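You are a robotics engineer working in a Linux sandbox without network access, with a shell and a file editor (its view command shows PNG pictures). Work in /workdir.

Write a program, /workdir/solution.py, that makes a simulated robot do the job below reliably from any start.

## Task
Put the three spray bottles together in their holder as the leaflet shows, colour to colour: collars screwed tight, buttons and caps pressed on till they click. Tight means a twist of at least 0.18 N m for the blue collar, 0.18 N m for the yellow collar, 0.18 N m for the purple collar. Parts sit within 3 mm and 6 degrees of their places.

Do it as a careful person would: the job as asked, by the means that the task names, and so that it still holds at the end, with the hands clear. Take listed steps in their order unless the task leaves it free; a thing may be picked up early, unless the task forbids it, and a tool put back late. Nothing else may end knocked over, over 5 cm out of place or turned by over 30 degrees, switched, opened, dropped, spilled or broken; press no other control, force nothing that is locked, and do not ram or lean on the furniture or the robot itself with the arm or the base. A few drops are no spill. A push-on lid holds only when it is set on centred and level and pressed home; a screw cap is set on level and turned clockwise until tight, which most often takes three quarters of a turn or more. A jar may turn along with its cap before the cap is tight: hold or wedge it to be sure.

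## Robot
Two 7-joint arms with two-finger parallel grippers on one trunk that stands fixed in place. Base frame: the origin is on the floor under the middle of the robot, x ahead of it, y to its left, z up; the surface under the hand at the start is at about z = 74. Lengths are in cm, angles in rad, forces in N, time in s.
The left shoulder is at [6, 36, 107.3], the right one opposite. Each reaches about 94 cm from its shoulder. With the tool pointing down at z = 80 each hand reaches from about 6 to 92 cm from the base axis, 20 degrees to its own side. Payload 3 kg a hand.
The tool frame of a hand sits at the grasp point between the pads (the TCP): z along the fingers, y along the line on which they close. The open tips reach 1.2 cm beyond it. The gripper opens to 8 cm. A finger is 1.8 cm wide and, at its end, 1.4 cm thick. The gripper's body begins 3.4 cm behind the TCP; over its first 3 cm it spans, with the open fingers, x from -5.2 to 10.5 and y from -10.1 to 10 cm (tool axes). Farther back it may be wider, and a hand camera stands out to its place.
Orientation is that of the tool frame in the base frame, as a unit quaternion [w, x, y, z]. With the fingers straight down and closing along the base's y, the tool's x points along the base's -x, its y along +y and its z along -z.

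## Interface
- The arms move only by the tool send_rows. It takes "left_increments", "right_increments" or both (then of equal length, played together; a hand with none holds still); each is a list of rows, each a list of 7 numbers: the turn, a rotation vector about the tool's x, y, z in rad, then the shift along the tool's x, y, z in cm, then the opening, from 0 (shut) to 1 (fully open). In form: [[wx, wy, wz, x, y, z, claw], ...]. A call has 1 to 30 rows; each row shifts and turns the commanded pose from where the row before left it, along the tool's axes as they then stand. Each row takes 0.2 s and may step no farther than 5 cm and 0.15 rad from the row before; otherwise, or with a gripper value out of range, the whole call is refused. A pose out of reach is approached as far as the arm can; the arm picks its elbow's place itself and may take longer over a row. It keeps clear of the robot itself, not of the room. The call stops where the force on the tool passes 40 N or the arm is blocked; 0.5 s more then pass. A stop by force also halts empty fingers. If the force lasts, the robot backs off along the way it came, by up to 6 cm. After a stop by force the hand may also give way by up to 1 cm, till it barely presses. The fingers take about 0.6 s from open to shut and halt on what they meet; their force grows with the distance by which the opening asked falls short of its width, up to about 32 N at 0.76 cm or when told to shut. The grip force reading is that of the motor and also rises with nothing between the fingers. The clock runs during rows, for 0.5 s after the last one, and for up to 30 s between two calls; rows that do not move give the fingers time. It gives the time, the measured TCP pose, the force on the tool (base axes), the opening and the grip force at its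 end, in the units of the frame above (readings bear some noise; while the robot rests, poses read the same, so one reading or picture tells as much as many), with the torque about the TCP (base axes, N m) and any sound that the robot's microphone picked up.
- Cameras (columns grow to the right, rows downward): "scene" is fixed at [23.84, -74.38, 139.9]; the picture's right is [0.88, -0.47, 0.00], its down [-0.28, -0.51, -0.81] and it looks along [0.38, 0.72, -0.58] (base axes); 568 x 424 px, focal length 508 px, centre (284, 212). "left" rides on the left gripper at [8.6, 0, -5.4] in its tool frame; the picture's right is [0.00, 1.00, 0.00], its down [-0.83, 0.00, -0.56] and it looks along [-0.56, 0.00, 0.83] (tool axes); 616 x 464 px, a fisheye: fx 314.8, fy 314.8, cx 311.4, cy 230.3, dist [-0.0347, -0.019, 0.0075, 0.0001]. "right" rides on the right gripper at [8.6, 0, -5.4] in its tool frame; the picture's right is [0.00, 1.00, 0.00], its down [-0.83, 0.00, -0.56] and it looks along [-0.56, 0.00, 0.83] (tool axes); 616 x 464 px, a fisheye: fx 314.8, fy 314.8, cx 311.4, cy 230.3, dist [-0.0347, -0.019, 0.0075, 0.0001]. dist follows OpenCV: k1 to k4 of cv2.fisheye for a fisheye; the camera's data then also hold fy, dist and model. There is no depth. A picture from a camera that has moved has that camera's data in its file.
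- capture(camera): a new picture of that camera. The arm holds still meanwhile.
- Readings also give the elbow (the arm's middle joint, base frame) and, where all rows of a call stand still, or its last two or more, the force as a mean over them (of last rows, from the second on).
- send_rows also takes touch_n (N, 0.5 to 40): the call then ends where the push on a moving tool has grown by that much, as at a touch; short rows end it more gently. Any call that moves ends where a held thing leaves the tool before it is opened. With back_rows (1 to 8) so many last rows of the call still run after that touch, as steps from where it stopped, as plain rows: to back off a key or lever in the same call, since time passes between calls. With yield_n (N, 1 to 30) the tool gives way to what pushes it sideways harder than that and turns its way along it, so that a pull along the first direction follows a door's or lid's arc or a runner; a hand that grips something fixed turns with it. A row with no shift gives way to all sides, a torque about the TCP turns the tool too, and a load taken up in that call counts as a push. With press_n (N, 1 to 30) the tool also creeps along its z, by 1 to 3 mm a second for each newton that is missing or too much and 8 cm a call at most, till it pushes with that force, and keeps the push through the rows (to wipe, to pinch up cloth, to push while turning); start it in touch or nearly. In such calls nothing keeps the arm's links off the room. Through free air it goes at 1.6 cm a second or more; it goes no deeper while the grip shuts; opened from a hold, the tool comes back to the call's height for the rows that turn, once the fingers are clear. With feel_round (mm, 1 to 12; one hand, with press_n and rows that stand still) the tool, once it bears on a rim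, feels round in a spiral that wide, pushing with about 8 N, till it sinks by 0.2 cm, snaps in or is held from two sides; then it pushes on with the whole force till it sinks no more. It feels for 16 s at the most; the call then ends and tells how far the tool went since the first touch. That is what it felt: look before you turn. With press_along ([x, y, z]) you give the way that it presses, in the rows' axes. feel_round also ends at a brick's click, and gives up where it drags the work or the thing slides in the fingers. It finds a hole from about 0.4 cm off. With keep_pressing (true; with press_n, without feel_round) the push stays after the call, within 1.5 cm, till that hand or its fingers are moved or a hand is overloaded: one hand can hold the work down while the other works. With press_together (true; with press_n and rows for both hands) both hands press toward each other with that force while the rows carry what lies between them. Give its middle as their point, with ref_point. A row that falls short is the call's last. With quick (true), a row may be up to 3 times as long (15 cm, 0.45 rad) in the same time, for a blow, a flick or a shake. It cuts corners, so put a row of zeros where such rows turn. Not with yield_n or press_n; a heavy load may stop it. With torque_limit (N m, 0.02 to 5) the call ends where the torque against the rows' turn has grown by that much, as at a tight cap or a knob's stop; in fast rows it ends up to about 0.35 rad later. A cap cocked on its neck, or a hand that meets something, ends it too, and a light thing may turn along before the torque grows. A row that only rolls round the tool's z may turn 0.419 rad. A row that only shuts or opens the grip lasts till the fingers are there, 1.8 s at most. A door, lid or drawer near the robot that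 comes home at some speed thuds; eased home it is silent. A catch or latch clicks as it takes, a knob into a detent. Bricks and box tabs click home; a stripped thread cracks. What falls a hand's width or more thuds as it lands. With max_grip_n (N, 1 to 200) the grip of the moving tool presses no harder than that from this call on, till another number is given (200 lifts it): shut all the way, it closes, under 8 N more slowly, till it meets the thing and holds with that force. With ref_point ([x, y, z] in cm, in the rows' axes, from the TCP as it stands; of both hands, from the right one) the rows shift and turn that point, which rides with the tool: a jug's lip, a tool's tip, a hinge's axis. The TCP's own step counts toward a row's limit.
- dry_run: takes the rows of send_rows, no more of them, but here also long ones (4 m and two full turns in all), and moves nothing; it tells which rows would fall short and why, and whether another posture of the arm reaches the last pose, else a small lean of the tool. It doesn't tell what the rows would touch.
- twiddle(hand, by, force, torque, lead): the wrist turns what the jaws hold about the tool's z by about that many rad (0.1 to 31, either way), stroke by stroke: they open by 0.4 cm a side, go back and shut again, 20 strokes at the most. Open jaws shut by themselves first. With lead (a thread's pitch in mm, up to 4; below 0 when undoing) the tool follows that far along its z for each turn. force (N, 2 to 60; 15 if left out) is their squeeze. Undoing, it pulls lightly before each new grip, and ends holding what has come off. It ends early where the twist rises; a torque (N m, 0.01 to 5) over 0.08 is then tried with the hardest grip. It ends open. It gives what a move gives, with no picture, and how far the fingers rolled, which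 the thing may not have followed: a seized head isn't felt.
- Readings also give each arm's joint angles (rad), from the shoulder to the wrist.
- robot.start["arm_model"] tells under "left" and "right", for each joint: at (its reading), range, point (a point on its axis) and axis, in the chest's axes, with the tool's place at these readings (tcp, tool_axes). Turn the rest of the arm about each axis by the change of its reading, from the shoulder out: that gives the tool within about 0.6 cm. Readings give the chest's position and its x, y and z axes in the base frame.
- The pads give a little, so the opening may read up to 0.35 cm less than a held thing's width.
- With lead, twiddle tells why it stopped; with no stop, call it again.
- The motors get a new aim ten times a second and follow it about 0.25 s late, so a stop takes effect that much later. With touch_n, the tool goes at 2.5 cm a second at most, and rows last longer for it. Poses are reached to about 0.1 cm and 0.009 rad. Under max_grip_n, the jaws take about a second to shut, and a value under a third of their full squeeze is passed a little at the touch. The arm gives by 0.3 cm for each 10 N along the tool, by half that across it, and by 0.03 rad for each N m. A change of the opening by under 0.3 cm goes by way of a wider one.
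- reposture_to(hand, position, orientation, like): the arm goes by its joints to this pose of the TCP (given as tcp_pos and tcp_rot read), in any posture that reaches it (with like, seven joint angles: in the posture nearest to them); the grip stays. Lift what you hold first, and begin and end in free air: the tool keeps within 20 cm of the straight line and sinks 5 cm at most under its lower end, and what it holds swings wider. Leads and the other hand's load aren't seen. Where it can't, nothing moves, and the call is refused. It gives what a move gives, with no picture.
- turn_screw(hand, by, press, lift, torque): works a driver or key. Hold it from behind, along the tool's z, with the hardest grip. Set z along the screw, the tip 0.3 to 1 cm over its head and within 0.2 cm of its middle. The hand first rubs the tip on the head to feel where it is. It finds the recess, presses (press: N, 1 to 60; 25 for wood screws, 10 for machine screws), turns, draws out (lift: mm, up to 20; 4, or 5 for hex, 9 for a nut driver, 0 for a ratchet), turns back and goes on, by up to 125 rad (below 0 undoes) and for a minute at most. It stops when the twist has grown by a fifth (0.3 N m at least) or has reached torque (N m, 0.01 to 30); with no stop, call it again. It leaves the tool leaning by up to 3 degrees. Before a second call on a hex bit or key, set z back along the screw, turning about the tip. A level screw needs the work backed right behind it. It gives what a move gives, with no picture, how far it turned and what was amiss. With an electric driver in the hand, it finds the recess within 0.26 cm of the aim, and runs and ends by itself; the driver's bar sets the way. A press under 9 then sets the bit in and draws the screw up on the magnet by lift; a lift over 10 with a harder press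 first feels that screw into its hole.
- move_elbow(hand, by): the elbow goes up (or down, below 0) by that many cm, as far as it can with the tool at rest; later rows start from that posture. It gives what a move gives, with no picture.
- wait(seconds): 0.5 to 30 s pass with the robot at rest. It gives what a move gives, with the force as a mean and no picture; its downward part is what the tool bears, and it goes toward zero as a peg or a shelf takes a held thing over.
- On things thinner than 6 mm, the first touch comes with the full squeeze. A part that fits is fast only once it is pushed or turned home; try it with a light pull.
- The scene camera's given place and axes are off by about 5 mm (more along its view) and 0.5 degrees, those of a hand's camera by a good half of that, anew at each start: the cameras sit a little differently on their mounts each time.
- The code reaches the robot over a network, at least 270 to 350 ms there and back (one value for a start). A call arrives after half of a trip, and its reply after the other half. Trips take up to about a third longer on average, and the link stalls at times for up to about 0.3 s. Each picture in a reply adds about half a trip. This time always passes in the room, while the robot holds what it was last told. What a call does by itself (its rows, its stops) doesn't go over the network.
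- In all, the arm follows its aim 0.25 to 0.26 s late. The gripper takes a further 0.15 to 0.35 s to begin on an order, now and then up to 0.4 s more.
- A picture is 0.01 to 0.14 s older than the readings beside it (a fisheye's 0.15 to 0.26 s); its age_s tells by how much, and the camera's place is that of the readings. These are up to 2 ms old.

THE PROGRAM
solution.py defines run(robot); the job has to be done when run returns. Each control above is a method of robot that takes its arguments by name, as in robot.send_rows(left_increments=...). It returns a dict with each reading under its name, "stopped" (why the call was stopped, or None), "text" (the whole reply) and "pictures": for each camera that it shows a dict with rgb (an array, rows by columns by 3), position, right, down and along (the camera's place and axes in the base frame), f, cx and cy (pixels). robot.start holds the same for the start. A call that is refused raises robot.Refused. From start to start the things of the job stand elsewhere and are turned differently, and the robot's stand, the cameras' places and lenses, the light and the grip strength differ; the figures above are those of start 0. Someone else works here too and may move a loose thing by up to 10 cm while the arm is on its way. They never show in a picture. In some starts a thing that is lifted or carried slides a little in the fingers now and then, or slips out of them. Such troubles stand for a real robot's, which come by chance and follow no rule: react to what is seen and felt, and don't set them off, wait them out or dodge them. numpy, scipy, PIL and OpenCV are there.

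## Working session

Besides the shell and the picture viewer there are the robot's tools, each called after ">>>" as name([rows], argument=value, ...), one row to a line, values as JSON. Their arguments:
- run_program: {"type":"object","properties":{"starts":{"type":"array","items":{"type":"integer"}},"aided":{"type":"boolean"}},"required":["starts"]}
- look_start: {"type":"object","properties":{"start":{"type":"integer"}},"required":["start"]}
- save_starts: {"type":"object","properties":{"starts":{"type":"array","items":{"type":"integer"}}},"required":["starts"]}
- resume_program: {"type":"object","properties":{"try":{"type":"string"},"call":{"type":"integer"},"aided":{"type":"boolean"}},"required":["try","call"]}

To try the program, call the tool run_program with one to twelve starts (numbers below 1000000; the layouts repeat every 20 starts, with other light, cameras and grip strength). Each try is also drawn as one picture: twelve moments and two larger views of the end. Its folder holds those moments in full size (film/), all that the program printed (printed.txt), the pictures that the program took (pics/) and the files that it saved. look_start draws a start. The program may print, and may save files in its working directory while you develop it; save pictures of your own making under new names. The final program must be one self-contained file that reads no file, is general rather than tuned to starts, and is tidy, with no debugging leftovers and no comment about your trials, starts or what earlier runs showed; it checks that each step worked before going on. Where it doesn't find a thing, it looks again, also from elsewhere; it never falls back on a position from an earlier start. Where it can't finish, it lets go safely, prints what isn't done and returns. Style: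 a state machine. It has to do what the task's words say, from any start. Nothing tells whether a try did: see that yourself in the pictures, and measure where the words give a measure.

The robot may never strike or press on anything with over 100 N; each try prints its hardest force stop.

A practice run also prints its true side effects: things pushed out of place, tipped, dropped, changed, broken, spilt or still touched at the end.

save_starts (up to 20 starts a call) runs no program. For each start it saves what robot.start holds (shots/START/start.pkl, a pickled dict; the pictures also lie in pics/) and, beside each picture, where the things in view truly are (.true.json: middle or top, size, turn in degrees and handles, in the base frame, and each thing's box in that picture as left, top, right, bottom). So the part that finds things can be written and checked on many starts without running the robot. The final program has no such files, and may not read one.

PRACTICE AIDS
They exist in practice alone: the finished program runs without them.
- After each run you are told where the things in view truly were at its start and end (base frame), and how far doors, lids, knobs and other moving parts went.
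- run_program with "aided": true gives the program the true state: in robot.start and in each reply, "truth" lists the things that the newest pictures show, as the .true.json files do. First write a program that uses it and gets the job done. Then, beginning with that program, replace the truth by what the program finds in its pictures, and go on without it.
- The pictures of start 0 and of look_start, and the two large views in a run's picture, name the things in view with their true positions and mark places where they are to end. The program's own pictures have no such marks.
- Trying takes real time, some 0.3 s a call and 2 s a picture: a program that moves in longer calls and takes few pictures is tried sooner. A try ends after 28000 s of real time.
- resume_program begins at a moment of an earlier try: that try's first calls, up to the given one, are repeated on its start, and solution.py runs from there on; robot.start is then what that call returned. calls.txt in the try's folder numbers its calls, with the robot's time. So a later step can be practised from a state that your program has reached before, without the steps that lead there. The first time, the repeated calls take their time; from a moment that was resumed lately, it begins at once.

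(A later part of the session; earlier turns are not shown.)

View /tmp/a.png

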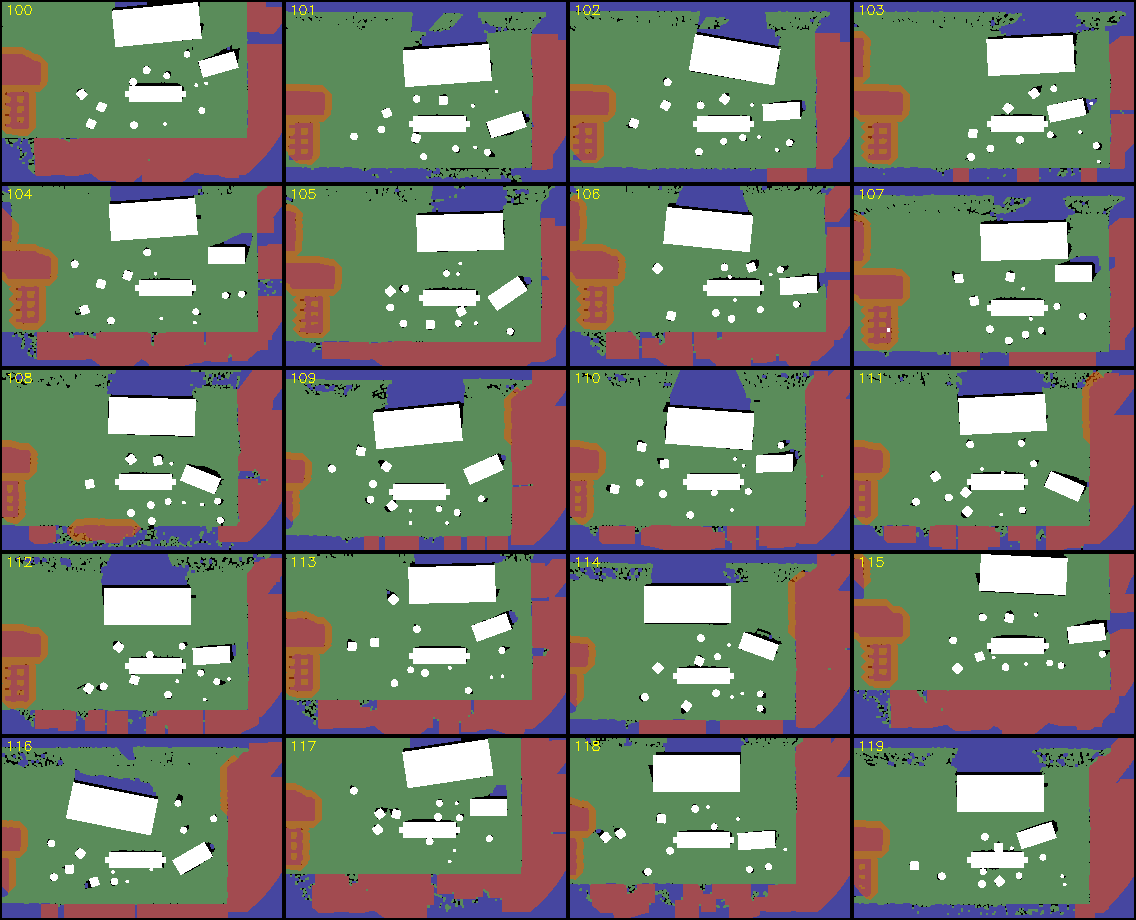

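```bash
cd /workdir; ls; ls dev dev/src; wc -l dev/src/*; cat dev/src/d_plan.py
```

```text
dev
pics
runs
shots
solution.py
start0
trace.txt
dev:
ba0.py
base.py
base2.py
build.sh
data.py
dims.py
drops.py
ed.py
exp.py
faults.py
fitb.py
fitr.py
layouts.pkl
lg.py
mont.py
near.py
scatter.py
scenes.py
sol.py
src
src_v1
src_v2
src_v3
src_v4
synth.py
t_acc.py
t_bad.py
t_fall.py
t_survey.py
trace.py
tv.sh
vis0.py
x1.py

dev/src:
a_geometry.py
b_vision.py
c_arm.py
d_plan.py
e_job.py
  358 dev/src/a_geometry.py
  591 dev/src/b_vision.py
  206 dev/src/c_arm.py
  369 dev/src/d_plan.py
  504 dev/src/e_job.py
 2028 total


# ---------------------------------------------------------------- what is known of the table

ORDER = ("bottle", "pump", "collar", "button", "cap")


def colour_of(kind, bottle):
    return "white" if kind in ("pump", "button") else bottle


class Scene:
    def __init__(self):
        self.holder = self.stand = self.leaflet = None
        self.loose = []                                     # parts that are not home yet
        self.strays = []                                    # what looks like a part but can't be grasped
        self.stacks = {colour: [] for colour in COLOURS}    # parts in the pockets, lowest first
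        self.doubt = np.zeros(WORKSPACE.shape[:2])          # cells that may hold something else
        self.foreign = np.zeros(WORKSPACE.shape[:2], bool)  # cells on and round things of other jobs
        self.front = 0.0                                    # x of the table's front edge

    def fixtures(self):
        return [thing for thing in (self.holder, self.stand, self.leaflet) if thing]

    @property
    def back(self):
        """How far ahead the table is known to reach; a wall may stand right behind that."""
        if self.leaflet is None:
            return self.holder.pos[0] + 42
        foot = self.leaflet.boxes()[1]
        return max(foot.centre[0] + foot.extent[0], self.holder.pos[0] + 40)

    def things(self, without=()):
        everything = self.fixtures() + self.loose + self.strays + sum(self.stacks.values(), [])
        return [thing for thing in everything if thing not in without]

    def seat_of(self, kind, colour):
        """A part as it will stand when it is home."""
        stack = self.stacks[colour]
        pos = self.holder.pocket(colour) + SHAPES[kind].seat * UP
        if stack:
            pos[:2] = [part for part in stack if part.kind != "button"][-1].pos[:2]
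        return Part(kind, colour_of(kind, colour), pos, self.holder.rot)

    def loose_like(self, model):
        return [part for part in self.loose if part.name == model.name]

    def add_parts(self, views, kind, colour, count):
        """Takes up as many parts of a kind and colour as are missing, if the pictures show them."""
        found = []
        if kind == "pump" and self.stand:
            slots = [self.stand.pos + self.stand.rot @ [0, y, 0] for y in Stand.SLOTS]
            found = [sight_part(views, Part(kind, colour, slot), 1.0, self.fixtures()) for slot in slots]
        elif kind != "pump" and count:
            found = find_parts(views, kind, colour, self.things())
        self.add_found(found, count)
        if kind == "pump" and self.stand:
            self.centre_stand()

    def centre_stand(self):
        """Corrects the stand's rough place by the pumps in its slots."""
        pumps = [within(part, self.stand.pos, self.stand.rot).pos for part in self.loose if part.kind == "pump"]
        pumps = np.array([pos for pos in pumps if abs(pos[2]) < 0.3 and abs(pos[0]) < 1.5]).reshape(-1, 3)
        slots = np.array([min(Stand.SLOTS, key=lambda slot: abs(slot - y)) for y in pumps[:, 1]])
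        if len(set(slots)) > 1:
            slant, across = np.polyfit(slots, pumps[:, 0], 1)
            shift = self.stand.rot @ [across, np.mean(pumps[:, 1] - slots), 0]
            self.stand.pos, self.stand.rot = self.stand.pos + shift, spun(-slant) @ self.stand.rot

    def add_found(self, found, count):
        """Takes up the first few of some scored sightings that are sure and new."""
        for part, score in found:
            known = any(part.is_at(other) for other in self.loose + self.strays)
            if count and score > FOUND and not known and not self.is_foreign(part):
                self.loose.append(part)
                count -= 1

    def add_seated(self, views, kind, colour):
        """Takes up a part that has come to stand on its seat or above it."""
        stack = self.stacks[colour]
        part, score = sight_seated(views, self.seat_of(kind, colour), stack, self.things(without=stack))
        if score > 0.5:
            self.loose.append(part)

    def follow_stand(self, views):
        """If the stand has been moved, notes its new place and forgets the pumps at the old one."""
        new = find_stand(views, 1) if self.stand is None or stand_is_gone(views, self.stand) else None
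        if new:
            self.stand = new
            self.loose = [part for part in self.loose if part.kind != "pump" or part.lying]

    def refit_stack(self, view, colour, others=()):
        """Updates the places of the parts in a pocket, within their play, if the picture bears them out."""
        stack, pocket = self.stacks[colour], self.holder.pocket(colour)
        blockers = self.things(without=stack) + list(others)
        found, _ = locate([view], [stack], 0.25, blockers)
        found, support = fit([view], found, (0.1, 0.1, 0, 0, 0, 0.04), blockers)
        for i, part in enumerate(found if support > 0.6 else ()):
            rest = blockers + found[:i] + found[i + 1:]
            (single,), own = fit([view], [part], (0.05, 0.05, 0, 0, 0, 0), rest)
            part = single if own > 0.6 and len(view.edges_of([single], rest)) > 28 else part
            if np.linalg.norm((part.pos - pocket)[:2]) < 0.3:
                stack[i] = part

    def top_sits(self, view, colour, rise, slack):
        """Tells whether the picture shows the top part of a stack upright, so much above its seat."""
        self.refit_stack(view, colour)
        top = self.stacks[colour][-1:]
        (seen,), support = fit([view], top, (0.05, 0.05, 0.3, 0.03, 0.03, 0), self.things(without=top))
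        error = seen.pos[2] - self.seat_of(seen.kind, colour).pos[2] - rise
        return support > 0.55 and abs(error) < slack and seen.tilt < 0.08

    def note_doubts(self, views):
        """Marks what is neither bare table nor a known thing; on the table it weighs more."""
        bare, cells = bare_table(views), WORKSPACE + TABLE * UP
        doubt = ~bare
        for box in boxes_of(self.things()):
            doubt &= box.gap(cells + 0.3 * UP) > 1.5
        patches, _ = ndimage.label(bare)
        table = patches == np.bincount(patches[bare]).argmax()
        hull = cv2.convexHull(np.argwhere(table)[:, ::-1].astype(np.int32))
        inside = cv2.fillConvexPoly(np.zeros(bare.shape, np.uint8), hull, 1)
        self.doubt = ndimage.binary_opening(doubt, np.ones((3, 3))) * (0.15 + 0.85 * inside)
        self.front = np.percentile(WORKSPACE[table][:, 0], 4)
        shown = doubt & (sum(view.sees(cells, self.fixtures()) for view in views) > 1)
        patches, _ = ndimage.label(shown & ndimage.binary_erosion(inside, iterations=int(6 / CELL), border_value=1))
        clutter = (patches > 0) & (np.bincount(patches.ravel())[patches] * CELL ** 2 > 30)
        beyond = ndimage.binary_opening(shown, np.ones((14, 14)))
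        self.foreign = ndimage.binary_dilation(clutter, iterations=int(3.5 / CELL)) | beyond

    def is_foreign(self, part):
        return self.foreign[cells_under(part.middle)]

    def doubts_under(self, points, height=11.0):
        """For those of the points that are low, the doubt about the place under them."""
        return self.doubt[cells_under(points[points[:, 2] < TABLE + height])]

    def ventures(self, skin, pose):
        """Tells whether the hand is low over ground beside or behind the job, where furniture may stand."""
        points = skin @ pose.rot.T + pose.pos
        return np.count_nonzero(self.doubts_under(points[points[:, 0] > self.front], 22.0)) > 5

    def roomy_spots(self, near):
        """Bare places on the table, far from tall things, the best first."""
        spots = WORKSPACE[::4, ::4] + TABLE * UP
        room = np.minimum(CELL * ndimage.distance_transform_edt(self.doubt == 0)[::4, ::4] - 4, 8.0)
        for thing in self.things():
            small = isinstance(thing, Part) and thing.kind != "bottle"
            for box in thing.boxes():
                room = np.minimum(room, 2 * box.gap(spots) - 6 if small else box.gap(spots) - 6)
        score = room - 0.08 * np.linalg.norm(spots - near, axis=-1)
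        return spots[room > 0][np.argsort(-score[room > 0])]


# ---------------------------------------------------------------- choosing poses

PITCHES = (0.0, 0.1, -0.1, 0.2, -0.2, 0.3, -0.3, 0.4, -0.4, 0.5, -0.5, 0.65, 0.8)
OFFSETS = (0.0, 0.3, -0.3, 0.6, -0.6)
HOVER = 7.0
AWKWARD = 4.0
CEILING = 110.0


@dataclass(eq=False)
class Plan:
    """How a part is picked up, and whether it then goes home or is only set down elsewhere."""
    part: Part
    arm: Arm = None
    grasp: Pose = None
    cost: float = math.inf
    homeward: bool = True


def cheapest(plans):
    return min(plans, key=lambda plan: plan.cost)


def gripped(part, arm):
    """A part in the tool frame, as the fingers have centred and squared it."""
    held = within(part, arm.pose.pos, arm.rot)
    axis, closing = unit(held.rot[:, 2] * [1, 0, 1]), np.array([0.0, 1.0, 0.0])
    return replace(held, pos=held.pos * [1, 0, 1], rot=np.column_stack([np.cross(closing, axis), closing, axis]))


def upright_pitch(held):
    """The pitch at which a part, given in the tool frame, stands upright."""
    return math.atan2(held.rot[0, 2], -held.rot[2, 2])


def resting_pitch(held):
    """The pitch for setting a held part down, and how many quarter turns it then lacks to upright."""
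    upright, low, high = upright_pitch(held), min(PITCHES), max(PITCHES)
    pitches = [upright - math.copysign(quarters * math.pi / 2, upright) for quarters in range(3)]
    quarters = next(i for i, pitch in enumerate(pitches) if low - 0.32 < pitch < high + 0.32)
    return min(high, max(low, pitches[quarters])), quarters


def holding_pose(held, seat, yaw):
    """The tool pose at which the held part stands upright on the seat."""
    pose = Pose(seat.pos, yaw, upright_pitch(held))
    return replace(pose, pos=seat.pos - pose.rot @ held.pos)


def grasp_pose(part, yaw, pitch, offset=0.0):
    """The pose in which the fingers hold a part and their tips stay above its lowest face."""
    pose, shape = Pose(part.pos, yaw, pitch), part.shape
    lean = math.acos(min(1.0, abs(pose.rot[:, 2] @ part.rot[:, 2])))
    height = shape.grip + tip_depth(lean) - tip_depth(0.0)
    pos = part.at(shape.top - height if part.tilt > 2.4 else height) + spun(yaw) @ [offset, 0, 0]
    pos[2] = max(pos[2], part.lowest + tip_depth(pitch) + 0.2)
    return replace(pose, pos=pos)


class Planner:
    def __init__(self, scene, arms):
        self.scene, self.arms = scene, arms
        self.failed = []        # plans that have failed

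    def yaws_for(self, arm, part):
        """The yaws at which the fingers close squarely on a part."""
        if part.lying:
            square, step = math.atan2(part.rot[1, 2], part.rot[0, 2]), math.pi
        elif part.kind == "bottle":
            square, step = heading(part.rot), math.pi / 2
        else:
            nearest = min(self.scene.fixtures(), key=lambda thing: thing.boxes()[0].gap(part.pos))
            square, step = heading(nearest.rot), math.pi / 16
        bearing = arm.bearing(part.pos)
        yaws = bearing + wrapped(square - bearing, step) + spread(2 * math.pi, step)
        return [yaw for yaw in yaws if TWIST_RANGE[0] <= arm.side * (yaw - bearing) <= TWIST_RANGE[1]]

    def crowding(self, skin, pose, wrist, boxes):
        """How tight a pose is for the hand; infinite if it would touch something."""
        body = HAND_SKIN @ pose.rot.T + pose.pos
        room = min(clearance(skin, pose, boxes, 1.6, 0.12), 2 * (body[:, 2].min() - TABLE))
        if wrist[2] < TABLE + 22:
            room = min(room, min(box.gap(wrist) for box in boxes) - WRIST_RADIUS)
        if room < 0.12:
            return math.inf
        doubt = min(3.0, self.scene.doubts_under(body).sum() / 80)
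        return 2.0 * (1.6 - room) ** 2 + 20 * max(0.0, 0.4 - room) + doubt

    def best_pose(self, arm, options, part, things, bound=math.inf):
        """Of poses with their own costs, the one with the least strain and crowding, and its cost."""
        things = [thing for thing in things
                  if not isinstance(thing, Part) or np.linalg.norm((thing.pos - part.pos)[:2]) > 0.8]
        boxes, skin = boxes_of(things), hand_skin(part.shape.width + FINGER_ROOM)
        near = [thing for thing in things if np.linalg.norm(thing.pos - part.pos) < 25]
        ranked = [(cost + max(arm.strain(pose), arm.strain(pose.raised(12))), pose) for pose, cost in options]
        best = None, math.inf
        for cost, pose in sorted(ranked, key=lambda item: item[0]):
            if cost >= min(bound, best[1]):
                break
            eye, mark = pose.pos + pose.rot @ arm.camera.seat_pos, part.at(max(0.3, part.shape.top - 2))[None]
            cost += self.crowding(skin, pose, arm.wrist(pose), boxes)
            if cost < best[1]:
                cost += sum(any(thing.covers(eye + rise * UP, mark)[0] for thing in near) for rise in (3, HOVER))
                best = min(best, (pose, cost), key=lambda item: item[1])
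        return best

    def grasps(self, arm, part, pitch, offset, homeward):
        """The grasps at one pitch and offset, each with its cost."""
        for yaw in self.yaws_for(arm, part):
            pose = grasp_pose(part, yaw, pitch, offset)
            _, quarters = resting_pitch(within(part, pose.pos, pose.rot))
            if quarters == 0 or not homeward:
                failures = sum(plan.part is part and plan.arm is arm and abs(plan.grasp.yaw - yaw) < 0.5
                               and abs(plan.grasp.pitch - pitch) < 0.25 for plan in self.failed)
                yield pose, 8 * quarters + 5 * failures

    def picking(self, part, busy_arm, seat=None, things=None):
        """The arm and grasp that suit picking a part up and, given its seat, putting it home."""
        best, things = Plan(part), things or self.scene.things()
        offsets = OFFSETS[:1] if part.lying or part.kind in ("bottle", "pump") else OFFSETS
        for offset, pitch, arm in itertools.product(offsets, PITCHES, self.arms):
            cost = 2.5 * abs(pitch) + 7 * abs(offset) + 0.3 * (arm is not busy_arm)
            hides_seat = seat and part.kind in ("collar", "cap") and pitch > 0.55
            if cost >= best.cost or hides_seat:
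                continue
            options = self.grasps(arm, part, pitch, offset, bool(seat))
            grasp, picking = self.best_pose(arm, options, part, things, best.cost - cost)
            cost += picking
            if seat and grasp:
                cost += self.placing(arm, within(part, grasp.pos, grasp.rot), seat, grasp.yaw, best.cost - cost)[1]
            if cost < best.cost:
                best = Plan(part, arm, grasp, cost, bool(seat))
        return best

    def placing(self, arm, held, seat, yaw_now, bound=math.inf):
        options = [(holding_pose(held, seat, yaw), 0.03 * abs(yaw - yaw_now)) for yaw in self.yaws_for(arm, seat)]
        return self.best_pose(arm, options, seat, self.scene.things(), bound)

    def fetching(self, seat, busy_arm):
        """The plan for a seat; failing that, one that stands its part up or moves a neighbour away."""
        parts = self.scene.loose_like(seat)
        plan = cheapest([Plan(None)] + [self.picking(part, busy_arm, seat) for part in parts
                                        if part.tilt < 0.3 or part.kind == "pump"])
        neighbours = [other for other in self.scene.loose if other not in parts and other.kind != "pump"
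                      and any(np.linalg.norm(other.pos - part.pos) < 12 for part in parts)]
        for others in (parts, neighbours):
            if others and plan.arm is None:
                plan = cheapest(self.picking(part, busy_arm) for part in others)
        return plan

    def screwing(self, collar, busy_arm):
        plans = []
        for arm in self.arms:
            options = [(grasp_pose(collar, yaw, 0.0), 0.5 * (arm is not busy_arm))
                       for yaw in self.yaws_for(arm, collar)]
            plans.append(Plan(collar, arm, *self.best_pose(arm, options, collar, self.scene.things())))
        return cheapest(plans)

    def parking(self, arm, held):
        """A pose that sets the held part down where it can be picked up well; None if it can't stand."""
        if held.kind == "pump":
            return None
        pitch, quarters = resting_pitch(held)
        leans = (min(PITCHES), max(PITCHES)) if quarters else (0.0,)
        rot = Pose(arm.pose.pos, 0.0, pitch).rot
        height = max(0.1 + tip_depth(pitch), -carried(held, 0.0, rot).lowest)
        best = None, math.inf
        for spot in self.scene.roomy_spots(arm.pose.pos)[:600:10]:
            pos, options = spot + height * UP, []
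            for yaw in arm.bearing(spot) + spread(math.pi, math.pi / 8):
                later = max(arm.strain(Pose(pos, yaw, lean)) for lean in leans)
                options.append((Pose(pos, yaw, pitch), later + 0.03 * abs(yaw - arm.pose.yaw)))
            found = self.best_pose(arm, options, replace(held, pos=spot), self.scene.things(), best[1])
            best = min(best, found, key=lambda item: item[1])
            if best[1] < 1.0:
                break
        return best[0]

    def crossing(self, arm, goal, opening, held):
        """Poses that lead from above the hand to above the goal. A load stays low, so that it can't fall far."""
        start, boxes = arm.pose, boxes_of(self.scene.things()) + [TABLE_TOP]
        skin = np.vstack([hand_skin(opening)[::5]] + [box.skin(1.0) for box in (held.boxes() if held else [])])
        radius = min(40.0, *(np.linalg.norm((pose.pos - arm.shoulder)[:2]) for pose in (start, goal)))
        stride, margin = (CARRYING_STRIDE, 2.0) if held else (STRIDE, 2.5)
        length = max(np.linalg.norm((goal.pos - start.pos)[:2]), abs(goal.yaw - start.yaw) * STRIDE / TURN_STRIDE)
        poses = [start.towards(goal, k) for k in np.linspace(0, 1, 2 + int(1.1 * length / stride))]
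        for pose in poses:
            outward = (pose.pos - arm.shoulder) * [1, 1, 0]
            pose.pos += unit(outward) * max(0.0, radius - np.linalg.norm(outward))

        def is_clear(pose):
            if held:
                unsure = (self.scene.doubts_under(skin @ pose.rot.T + pose.pos) > 0.5).sum() > 5
            else:
                unsure = self.scene.ventures(skin, pose)
            return not unsure and clearance(skin, pose, boxes, margin, margin) >= margin

        levels = np.arange(start.pos[2] + margin if held else max(start.pos[2], goal.pos[2]), CEILING, 1.0)
        needs = [next((z for z in levels if is_clear(pose.at_height(z))), CEILING) for pose in poses]
        needs[-1] = max(needs[-1], goal.pos[2])
        needs = ndimage.maximum_filter1d(needs, 3 if held else 2 * len(poses))
        heights = np.minimum(np.maximum.accumulate(needs), np.maximum.accumulate(needs[::-1])[::-1])
        return [pose.at_height(z) for pose, z in zip(poses, heights)]

    def clearing(self, busy_arm):
        """A plan to move a part away that the filled holder would hem in; None if there is no need."""
        scene = self.scene
        for part in scene.loose:
            if part.kind in ORDER[2:] and scene.holder.boxes()[0].gap(part.pos) < 10:
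                stacks = [scene.seat_of(kind, colour) for kind in ORDER[:ORDER.index(part.kind) + 1]
                          for colour in COLOURS]
                later = self.picking(part, busy_arm, things=scene.fixtures() + stacks)
                if later.cost > AWKWARD and (now := self.picking(part, busy_arm)).cost < later.cost:
                    return now
        return None
```

```bash
cd /workdir; cat dev/src/e_job.py
```

```text
# ---------------------------------------------------------------- the state machine

class State(Enum):
    SURVEY = auto()
    CALIBRATE = auto()
    MAP = auto()
    CHOOSE = auto()
    SEARCH = auto()
    APPROACH = auto()
    GRASP = auto()
    PARK = auto()
    CARRY = auto()
    SEAT = auto()
    RELEASE = auto()
    SCREW = auto()
    RECOVER = auto()
    FINISH = auto()
    DONE = auto()


SURVEY_POSES = ((44, 42, 0.35), (46, 14, 0.35), (58, 14, 0.0), (58, 38, 0.1))
STEEP, SLANTING = (0.3, 0.1, 0.5, -0.15), (-0.15, 0.1, 0.35, 0.6)     # pitches to look from
SNAPPING = ("button", "cap")
ALIGNED = 0.08
PATIENCE = 14           # setbacks allowed in one step
TIGHT = 0.18


class Job:
    def __init__(self, robot):
        self.robot = robot
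        self.arms = [Arm(robot, "right"), Arm(robot, "left")]
        self.arm = None         # the arm that is away from its home pose
        self.scene = Scene()
        self.planner = Planner(self.scene, self.arms)
        self.views = []
        self.steps = [(kind, colour) for kind in ORDER for colour in COLOURS]
        self.undone = []
        self.setbacks = 0
        self.plan = Plan(None)  # how the part at hand is picked up
        self.held = None        # the part between the fingers, in the tool frame
        self.lost = None        # a part to look for, at its last known place
        self.missed = []        # parts that were not there when the hand came for them
        self.parking = None     # the pose in which the held part is to be set down

    def run(self):
        """Each state does one thing and names the state that follows; a setback leads to RECOVER."""
        actions = {State.SURVEY: self.survey, State.CALIBRATE: self.calibrate, State.MAP: self.map,
                   State.CHOOSE: self.choose, State.SEARCH: self.search, State.APPROACH: self.approach,
                   State.GRASP: self.grasp, State.PARK: self.park, State.CARRY: self.carry,
                   State.SEAT: self.seat, State.RELEASE: self.release, State.SCREW: self.screw,
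                   State.RECOVER: self.recover, State.FINISH: self.finish}
        state = State.SURVEY
        while state is not State.DONE:
            try:
                state = actions[state]()
            except (Setback, self.robot.Refused) as setback:
                print(f"{state.name.lower()}: {setback}")
                self.setbacks += 1
                state = State.RECOVER if self.setbacks < 2 * PATIENCE else State.DONE

    # ---- moving about

    def use(self, arm):
        """Only one arm at a time works over the table."""
        if self.arm not in (None, arm):
            self.travel(self.arm.home, FULL_OPENING)
        self.arm = arm

    def travel(self, goal, opening=None):
        """Goes up, across at a safe height, and down to the goal."""
        arm, stride = self.arm, CARRYING_STRIDE if self.held else STRIDE
        first, *way = self.planner.crossing(arm, goal, max(arm.width, opening or 0), self.held)
        stopped = first.pos[2] > arm.pose.pos[2] + 0.2 and arm.follow([first], stride)
        if not stopped:
            if first.pos[2] > 92 and not self.held:
                arm.straighten()
            arm.opening = arm.opening if opening is None else opening
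            stopped = arm.follow(way + [goal], stride)
        self.check_grip()
        if stopped:
            raise Setback("the arm was stopped on its way")
        if np.linalg.norm(arm.pose.pos - goal.pos) > 1.5:
            raise Setback("the arm fell short")

    def check_grip(self):
        held, arm = self.held, self.arm
        if held and arm.width < 0.25:
            self.held, self.lost = None, carried(held, arm.pose.pos, arm.rot)
            raise Setback(f"the {held} has left the fingers")

    def look_from(self, arm, pose):
        """A picture from a pose, or from as near to it as the arm gets."""
        try:
            self.use(arm)
            self.travel(pose, FULL_OPENING)
        except Setback as setback:
            print(f"look: {setback}")
        return self.arm.look()

    def look_pose(self, arm, point, twist, distance, pitches=STEEP):
        """A pose that shows a point with the wrist at a given twist; None if there is none."""
        scene = self.scene
        boxes, skin = boxes_of(scene.things()) + [TABLE_TOP], hand_skin(FULL_OPENING)[::5]
        fronts = [thing for thing in scene.things() if all(box.gap(point) > 0.3 for box in thing.boxes())]
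        for extra, pitch in itertools.product((0, 4, 9), pitches):
            rot = Pose(point, arm.yaw_for(point, twist), pitch).rot
            eye = point - (distance + extra) * rot @ arm.camera.seat_rot[:, 2]
            pose = Pose(eye - rot @ arm.camera.seat_pos, arm.yaw_for(point, twist), pitch)
            hidden = pitches is SLANTING and any(thing.covers(eye, point[None])[0] for thing in fronts)
            farthest = pose.pos[0] + max(PALM[0].half[1], (skin @ pose.rot[0]).max())
            if hidden or farthest > scene.back or arm.strain(pose) > 1.5 or scene.ventures(skin, pose):
                continue
            if clearance(skin, pose, boxes, 3.0) >= 3.0:
                return pose
        return None

    def look_round(self, point, twists, distance=28.0, pitches=STEEP):
        """Pictures of a point from several sides, taken one by one as they are asked for."""
        for twist in twists:
            for arm in sorted(self.arms, key=lambda arm: arm.remoteness(point) + 12 * (arm is not self.arm)):
                pose = self.look_pose(arm, point, twist, distance, pitches)
                if pose:
                    yield self.look_from(arm, pose)
                    break

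    def busy_arm_first(self):
        return sorted(self.arms, key=lambda arm: arm is not self.arm)

    # ---- getting to know the table

    def survey(self):
        self.arm, scene = self.arms[1], self.scene
        for yaw in (0.0, -0.6):
            for arm in self.arms:
                poses = [Pose(np.array([x, y * arm.side, 104.0]), yaw * arm.side, pitch)
                         for x, y, pitch in SURVEY_POSES]
                self.views += [self.look_from(arm, pose) for pose in poses]
                arm.camera.learn_table([view for view in self.views if view.camera is arm.camera])
            scene.holder, scene.stand = find_holder(self.views), find_stand(self.views, len(COLOURS))
            scene.leaflet = find_leaflet(self.views, bare_table(self.views))
            if len(scene.fixtures()) == 3:
                break
        if scene.holder is None:
            print("the holder was not found")
            return State.FINISH
        return State.CALIBRATE

    def calibrate(self):
        scene = self.scene
        for arm in self.busy_arm_first():
            for twists in ((1.2, -0.2, -1.5, -2.7), (-2.0, -0.8, 0.6)):
                poses = [self.look_pose(arm, scene.holder.pos, twist, 25.0) for twist in twists]
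                self.views += [self.look_from(arm, pose) for pose in poses if pose]
                own = [view for view in self.views if view.camera is arm.camera]
                holder, support = calibrate(arm.camera, own, scene.holder)
                if support > 0.8:
                    scene.holder = holder
                    break
        return State.MAP

    def map(self):
        """Finds the parts: first the coloured ones, so that the rest can be told from other clutter."""
        scene, places = self.scene, self.hiding_places()
        while True:
            self.add_missing(COLOURS)
            scene.note_doubts(self.views)
            self.add_missing(["white"])
            if not self.missing() or not places:
                break
            self.views += self.look_round(places.pop(0), (-2.8, -1.4))
        scene.note_doubts(self.views)
        return State.CHOOSE

    def missing(self):
        """How many parts of each kind and colour are still needed and have no known place."""
        needed = Counter((kind, colour_of(kind, colour)) for kind, colour in self.steps)
        return needed - Counter(part.name for part in self.scene.loose)

    def add_missing(self, colours):
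        for (kind, colour), count in self.missing().items():
            if colour in colours:
                self.scene.add_parts(self.views, kind, colour, count)

    def hiding_places(self):
        """Points on the table to look at again: behind the tall things, then all over."""
        scene = self.scene
        places = [thing.pos + thing.rot @ [6, 0, 0] for thing in (scene.stand, scene.holder) if thing]
        places += [np.array([x, y, 0.0]) for x, y in ((35, -40), (35, 0), (35, 40), (70, 40), (70, 5), (70, -35))]
        return [np.r_[place[:2], TABLE] for place in places]

    def search(self):
        """Looks for the lost part, first round its last known place, then everywhere."""
        scene, lost, seat, inspected = self.scene, self.lost, self.seat_now(), []
        self.lost = None
        for point in [np.r_[lost.pos[:2], TABLE]] + self.hiding_places():
            views = list(self.look_round(point, (-0.2, -1.4, -2.6)))
            if lost.kind == "pump":
                scene.follow_stand(views)
                scene.add_parts(views, *lost.name, self.missing()[lost.name])
            if lost.name == seat.name and self.missing()[lost.name]:
                scene.add_seated(views, *self.steps[0])
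            leads = find_fallen(views, lost, point, 24.0, scene.things()) if self.missing()[lost.name] else []
            for lead in [lead for lead, score in leads if score > 0.35 and not scene.is_foreign(lead)][:3]:
                if self.missing()[lost.name] and not any(map(lead.is_at, inspected)):
                    inspected.append(lead)
                    self.inspect(lead, views)
            if not self.missing()[lost.name] or lost.name != seat.name or scene.loose_like(seat):
                return State.CHOOSE
        return self.give_up("none was found that could be grasped")

    def inspect(self, lead, wide_views):
        """Looks closely at what may be a part, from all sides, and takes it up if it is one."""
        scene = self.scene
        scene.strays.append(lead)
        views = list(self.look_round(lead.middle, (-2.8, -1.4, 0.0, 1.3), 21.0, SLANTING))
        scene.strays.remove(lead)
        views += wide_views[:max(0, 3 - len(views))]
        scene.add_found(find_fallen(views, lead, lead.middle, 6.0, scene.things()), 1)

    # ---- choosing what to do

    def seat_now(self):
        return self.scene.seat_of(*self.steps[0])

    def advance(self):
        self.steps.pop(0)
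        self.setbacks = 0
        return State.CHOOSE

    def give_up(self, reason):
        """Leaves this step, and what would go on top of it, undone."""
        kind, colour = self.steps[0]
        self.undone.append(f"{kind} of the {colour} bottle: {reason}")
        self.undone += [f"{k} of the {c} bottle" for k, c in self.steps[1:] if c == colour]
        self.steps[1:] = [step for step in self.steps[1:] if step[1] != colour]
        return self.advance()

    def choose(self):
        if not self.steps:
            return State.FINISH
        if self.setbacks > PATIENCE:
            return self.give_up("too many setbacks")
        scene, seat = self.scene, self.seat_now()
        if any(part.kind == seat.kind == "collar" for part in scene.stacks[self.steps[0][1]]):
            return State.SCREW
        if not scene.loose_like(seat):
            self.lost = seat
            return State.SEARCH
        clearing = seat.kind == "bottle" and self.setbacks < 4 and self.planner.clearing(self.arm)
        self.plan = clearing or self.planner.fetching(seat, self.arm)
        if self.plan.arm:
            return State.APPROACH
        print(f"there is no room to grasp the {seat}")
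        scene.strays += scene.loose_like(seat)
        scene.loose = [part for part in scene.loose if part not in scene.strays]
        return State.CHOOSE

    # ---- picking up and setting down

    def approach(self):
        """Goes above the part, and corrects its place and the grasp by a close picture."""
        plan, old, scene = self.plan, self.plan.part, self.scene
        self.use(plan.arm)
        self.travel(plan.grasp.raised(HOVER), old.shape.width + FINGER_ROOM)
        part = resight(plan.arm.look(), old, scene.things(without=[old]))
        if part is None and not any(map(old.is_at, self.missed)):
            self.lose(old, "is not where it was seen")
        part = part or old
        turn = part.rot @ old.rot.T
        pos = part.pos + turn @ (plan.grasp.pos - old.pos)
        grasp = Pose(pos, plan.grasp.yaw + heading(turn), plan.grasp.pitch)
        change = np.linalg.norm(grasp.pos - plan.grasp.pos) + 3 * abs(heading(turn))
        old.pos, old.rot, plan.grasp = part.pos, part.rot, grasp
        if change > 0.6:
            self.setbacks += 1
            return State.CHOOSE
        return State.GRASP

    def lose(self, part, why):
        """Forgets where a part is; what has failed several times at one place is taken for no part."""
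        self.scene.loose.remove(part)
        self.missed.append(part)
        if sum(map(part.is_at, self.missed)) > 2:
            self.scene.strays.append(part)
        self.lost = part
        raise Setback(f"the {part} {why}")

    def grasp(self):
        arm, plan, part = self.arm, self.plan, self.plan.part
        stopped = arm.follow([plan.grasp.raised(HOVER - 1), plan.grasp.raised(0.3)], stride=1.0, touch_n=4)
        if stopped and arm.pose.pos[2] > plan.grasp.pos[2] + 0.6:
            raise Setback("the hand met something on its way down")
        arm.follow([plan.grasp], touch_n=4)
        arm.set_opening(0.0)
        if abs(arm.width - part.shape.width) > 0.35:
            self.lose(part, "was not between the fingers")
        self.scene.loose.remove(part)
        self.held = gripped(part, arm)
        if plan.homeward:
            return State.CARRY
        self.parking = self.planner.parking(arm, self.held) or plan.grasp
        self.setbacks += 1
        return State.PARK

    def park(self):
        """Sets the held part down away from its seat."""
        arm, goal, held = self.arm, self.parking, self.held
        self.travel(goal.raised(4.0 - held.shape.bottom))
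        arm.follow([goal.raised(-0.3)], stride=0.5, touch_n=3)
        self.check_grip()
        self.lost = carried(held, arm.pose.pos, arm.rot)
        self.let_go(HOVER)
        return State.SEARCH

    def let_go(self, rise):
        self.arm.set_opening(max(self.arm.width + FINGER_ROOM, self.arm.opening))
        self.held = None
        self.arm.shift(min(rise, max(0.0, 104 - self.arm.pose.pos[2])) * UP, stride=2.0)

    # ---- putting home

    def carry(self):
        seat = self.seat_now()
        goal, _ = self.planner.placing(self.arm, self.held, seat, self.arm.pose.yaw)
        if goal is None:
            raise Setback(f"there is no room to put the {self.held} home")
        self.travel(goal.raised(seat.shape.entry + 2.0))
        return State.SEAT

    def held_in(self, view):
        return carried(self.held, view.tool_pos, view.tool_rot)

    def check_hold(self):
        """Notes a slip of the held part if pictures from two heights agree on it. Returns the last one."""
        arm, things = self.arm, self.scene.things()
        view = arm.look()
        first = locate_slipped(view, self.held_in(view), things)
        if first is None:
            return view
        first = within(first, view.tool_pos, view.tool_rot)
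        arm.shift(1.5 * UP)
        self.check_grip()
        view = arm.look()
        second = locate_slipped(view, self.held_in(view), things)
        if second and pixels_apart(view, second, carried(first, view.tool_pos, view.tool_rot)) < 5:
            self.held = within(second, view.tool_pos, view.tool_rot)
        return view

    def sight_seat(self, view, held):
        """The held part's seat, by the pocket or by what stands in it as the picture shows them."""
        scene, (kind, colour) = self.scene, self.steps[0]
        if kind != "bottle":
            scene.refit_stack(view, colour, [held])
            return self.seat_now()
        blockers = scene.things(without=[scene.holder]) + [held]
        found, _ = locate([view], [[scene.holder]], 0.35, blockers)
        (holder,), support = fit([view], found, (0.2, 0.2, 0, 0, 0, 0.01), blockers)
        holder = holder if support > 0.45 else scene.holder
        return Part(kind, colour, holder.pocket(colour), holder.rot)

    def align(self, view, height, nudge):
        """Brings the held part over its seat, at a height above it, by what the camera shows.

        Returns the seat and the height of the grasp point at which the part is home.
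        """
        arm = self.arm
        for round_ in range(4):
            view = arm.look() if round_ else view
            held, _ = locate_held(view, self.held_in(view), self.scene.things())
            seat = self.sight_seat(view, held)
            error = seat.pos + nudge + height * UP - held.pos
            turn = wrapped(heading(seat.rot) - heading(held.rot), math.pi / 2) if held.kind == "bottle" else 0.0
            home = holding_pose(self.held, seat, arm.pose.yaw + turn)
            if held.tilt < 0.03:
                home = replace(home, pos=arm.pose.pos + seat.pos - held.pos)
            goal = replace(home, pos=home.pos + nudge + height * UP)
            miss = np.linalg.norm(error[:2]) + 2 * abs(turn) + 0.2 * abs(error[2]) + 2 * held.tilt
            if miss > ALIGNED:
                way = [goal.at_height(arm.pose.pos[2]), goal] if error[2] < -1 else [goal]
                arm.follow(way, stride=1.0, touch_n=4)
                self.check_grip()
            if miss < 3 * ALIGNED:
                break
        return seat, home.pos[2]

    def seat(self):
        """Lowers the part onto its seat; where it catches, tries again a little to the side."""
        arm, (kind, colour) = self.arm, self.steps[0]
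        shape, snaps = SHAPES[kind], kind in SNAPPING
        arm.clicked = False
        for attempt in range(14):
            if abs(arm.width - shape.width) > 0.35:
                raise Setback(f"the {self.held} has slid too far in the fingers")
            view = self.check_hold()
            if self.held_in(view).tilt > 0.2 and self.setbacks < PATIENCE:
                self.setbacks += 1
                return State.CARRY
            nudge = 0.04 * math.sqrt(max(0, attempt - 1)) * spun(2.4 * attempt)[:, 0]
            seat, home = self.align(view, shape.snug + 0.25, nudge)
            down = home + shape.thread
            touched = arm.shift((down - 0.7 - arm.pose.pos[2]) * UP, stride=0.25, touch_n=8 if snaps else 3)
            self.check_grip()
            caught = arm.pose.pos[2] > down + 0.25 and not arm.clicked
            if caught and (kind == "bottle" or attempt % 4 == 3 and kind != "collar"):
                arm.feel_way_down(12 if snaps else 7)
                self.check_grip()
            if arm.clicked or (touched or not snaps) and arm.pose.pos[2] < down + 0.25:
                if snaps:
                    arm.press_till_click()
                self.scene.stacks[colour].append(replace(seat, pos=seat.pos + shape.thread * UP))
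                return State.RELEASE
            arm.shift(max(0.4, home + shape.snug + 0.25 - arm.pose.pos[2]) * UP)
        raise Setback(f"the {self.held} does not go home")

    def release(self):
        kind, colour = self.steps[0]
        shape, snaps = SHAPES[kind], kind in SNAPPING
        clicked = snaps and self.arm.clicked
        self.let_go(4.0)
        in_place = self.sits(colour, shape.thread, 0.4 if clicked else 0.22)
        if not in_place and not clicked:
            self.lost = self.scene.stacks[colour].pop()
            raise Setback(f"the {self.lost} does not sit right")
        if snaps and not (in_place and clicked):
            doubt = "it clicked, but is not seen in its place" if clicked else "no click was heard"
            self.undone.append(f"{kind} of the {colour} bottle: {doubt}")
        return State.SCREW if shape.thread else self.advance()

    def sits(self, colour, rise, slack=0.22):
        """Tells whether the top part of a stack is seen upright, so much above its seat."""
        scene = self.scene
        others = self.look_round(scene.stacks[colour][-1].pos, (-0.2, -1.6), 18.0)
        views = itertools.chain([self.arm.look()], others)
        return any(scene.top_sits(view, colour, rise, slack) for view in views)

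    def reach_collar(self, plan, height):
        """Puts the open fingers round the collar, which rests at a height above its seat."""
        arm, shape = self.arm, plan.part.shape
        pos = self.scene.stacks[self.steps[0][1]][-1].pos
        grasp = replace(plan.grasp, pos=np.r_[pos[:2], self.seat_now().pos[2] + height + shape.grip])
        arm.set_opening(shape.width + FINGER_ROOM)
        arm.follow([replace(grasp, pos=arm.pose.pos)])
        arm.follow([grasp], stride=1.0, touch_n=4)

    def hover_over_collar(self, plan):
        self.use(plan.arm)
        self.travel(plan.grasp.raised(3.5), plan.part.shape.width + FINGER_ROOM)
        self.scene.refit_stack(plan.arm.look(), self.steps[0][1])

    def screw(self):
        """Runs the collar down, feels that it is tight and sees that it is low; else undoes it."""
        colour, thread = self.steps[0][1], SHAPES["collar"].thread
        stack = self.scene.stacks[colour]
        plan = self.planner.screwing(stack[-1], self.arm)
        if plan.grasp is None:
            return self.give_up("there is no room to turn it")
        self.hover_over_collar(plan)
        arm, wound, tight = plan.arm, 0.0, False
        for height in (thread, 0.1, 0.1):
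            if not tight:
                self.reach_collar(plan, height)
                angle, stopped = arm.twiddle(16.0, TIGHT + 0.07)
                wound += angle
                if stopped:
                    self.reach_collar(plan, 0.1)
                    tight = arm.tighten(TIGHT)
        self.let_go(4.0)
        stack[-1] = replace(stack[-1], pos=np.r_[stack[-1].pos[:2], self.seat_now().pos[2]])
        if tight and self.sits(colour, 0.0):
            return self.advance()
        self.hover_over_collar(plan)
        left = min(wound, 14.0) + 2.0
        while left > 0.5:
            self.reach_collar(plan, thread * max(0.0, 1 - left / 16))
            left -= max(1.0, arm.twiddle(-left, 3 * TIGHT)[0])
        self.lost = stack.pop()
        raise Setback(f"the {self.lost} does not screw down")

    # ---- when things go wrong, and the end

    def recover(self):
        """Puts back what is held, and gets the hand clear."""
        self.planner.failed.append(self.plan)
        if self.held and self.setbacks < PATIENCE + 3:
            self.parking = self.planner.parking(self.arm, self.held) or self.plan.grasp
            return State.PARK
        if self.held:
            self.arm.shift((TABLE - self.arm.pose.pos[2]) * UP, touch_n=3)
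        self.let_go(HOVER)
        return State.SEARCH if self.lost and self.steps else State.CHOOSE

    def finish(self):
        self.travel(self.arm.home, FULL_OPENING)
        return State.DONE


def run(robot):
    job = Job(robot)
    job.run()
    undone = job.undone + [f"{kind} of the {colour} bottle" for kind, colour in job.steps]
    print("not done: " + "; ".join(undone) if undone else "all three bottles are put together")
```

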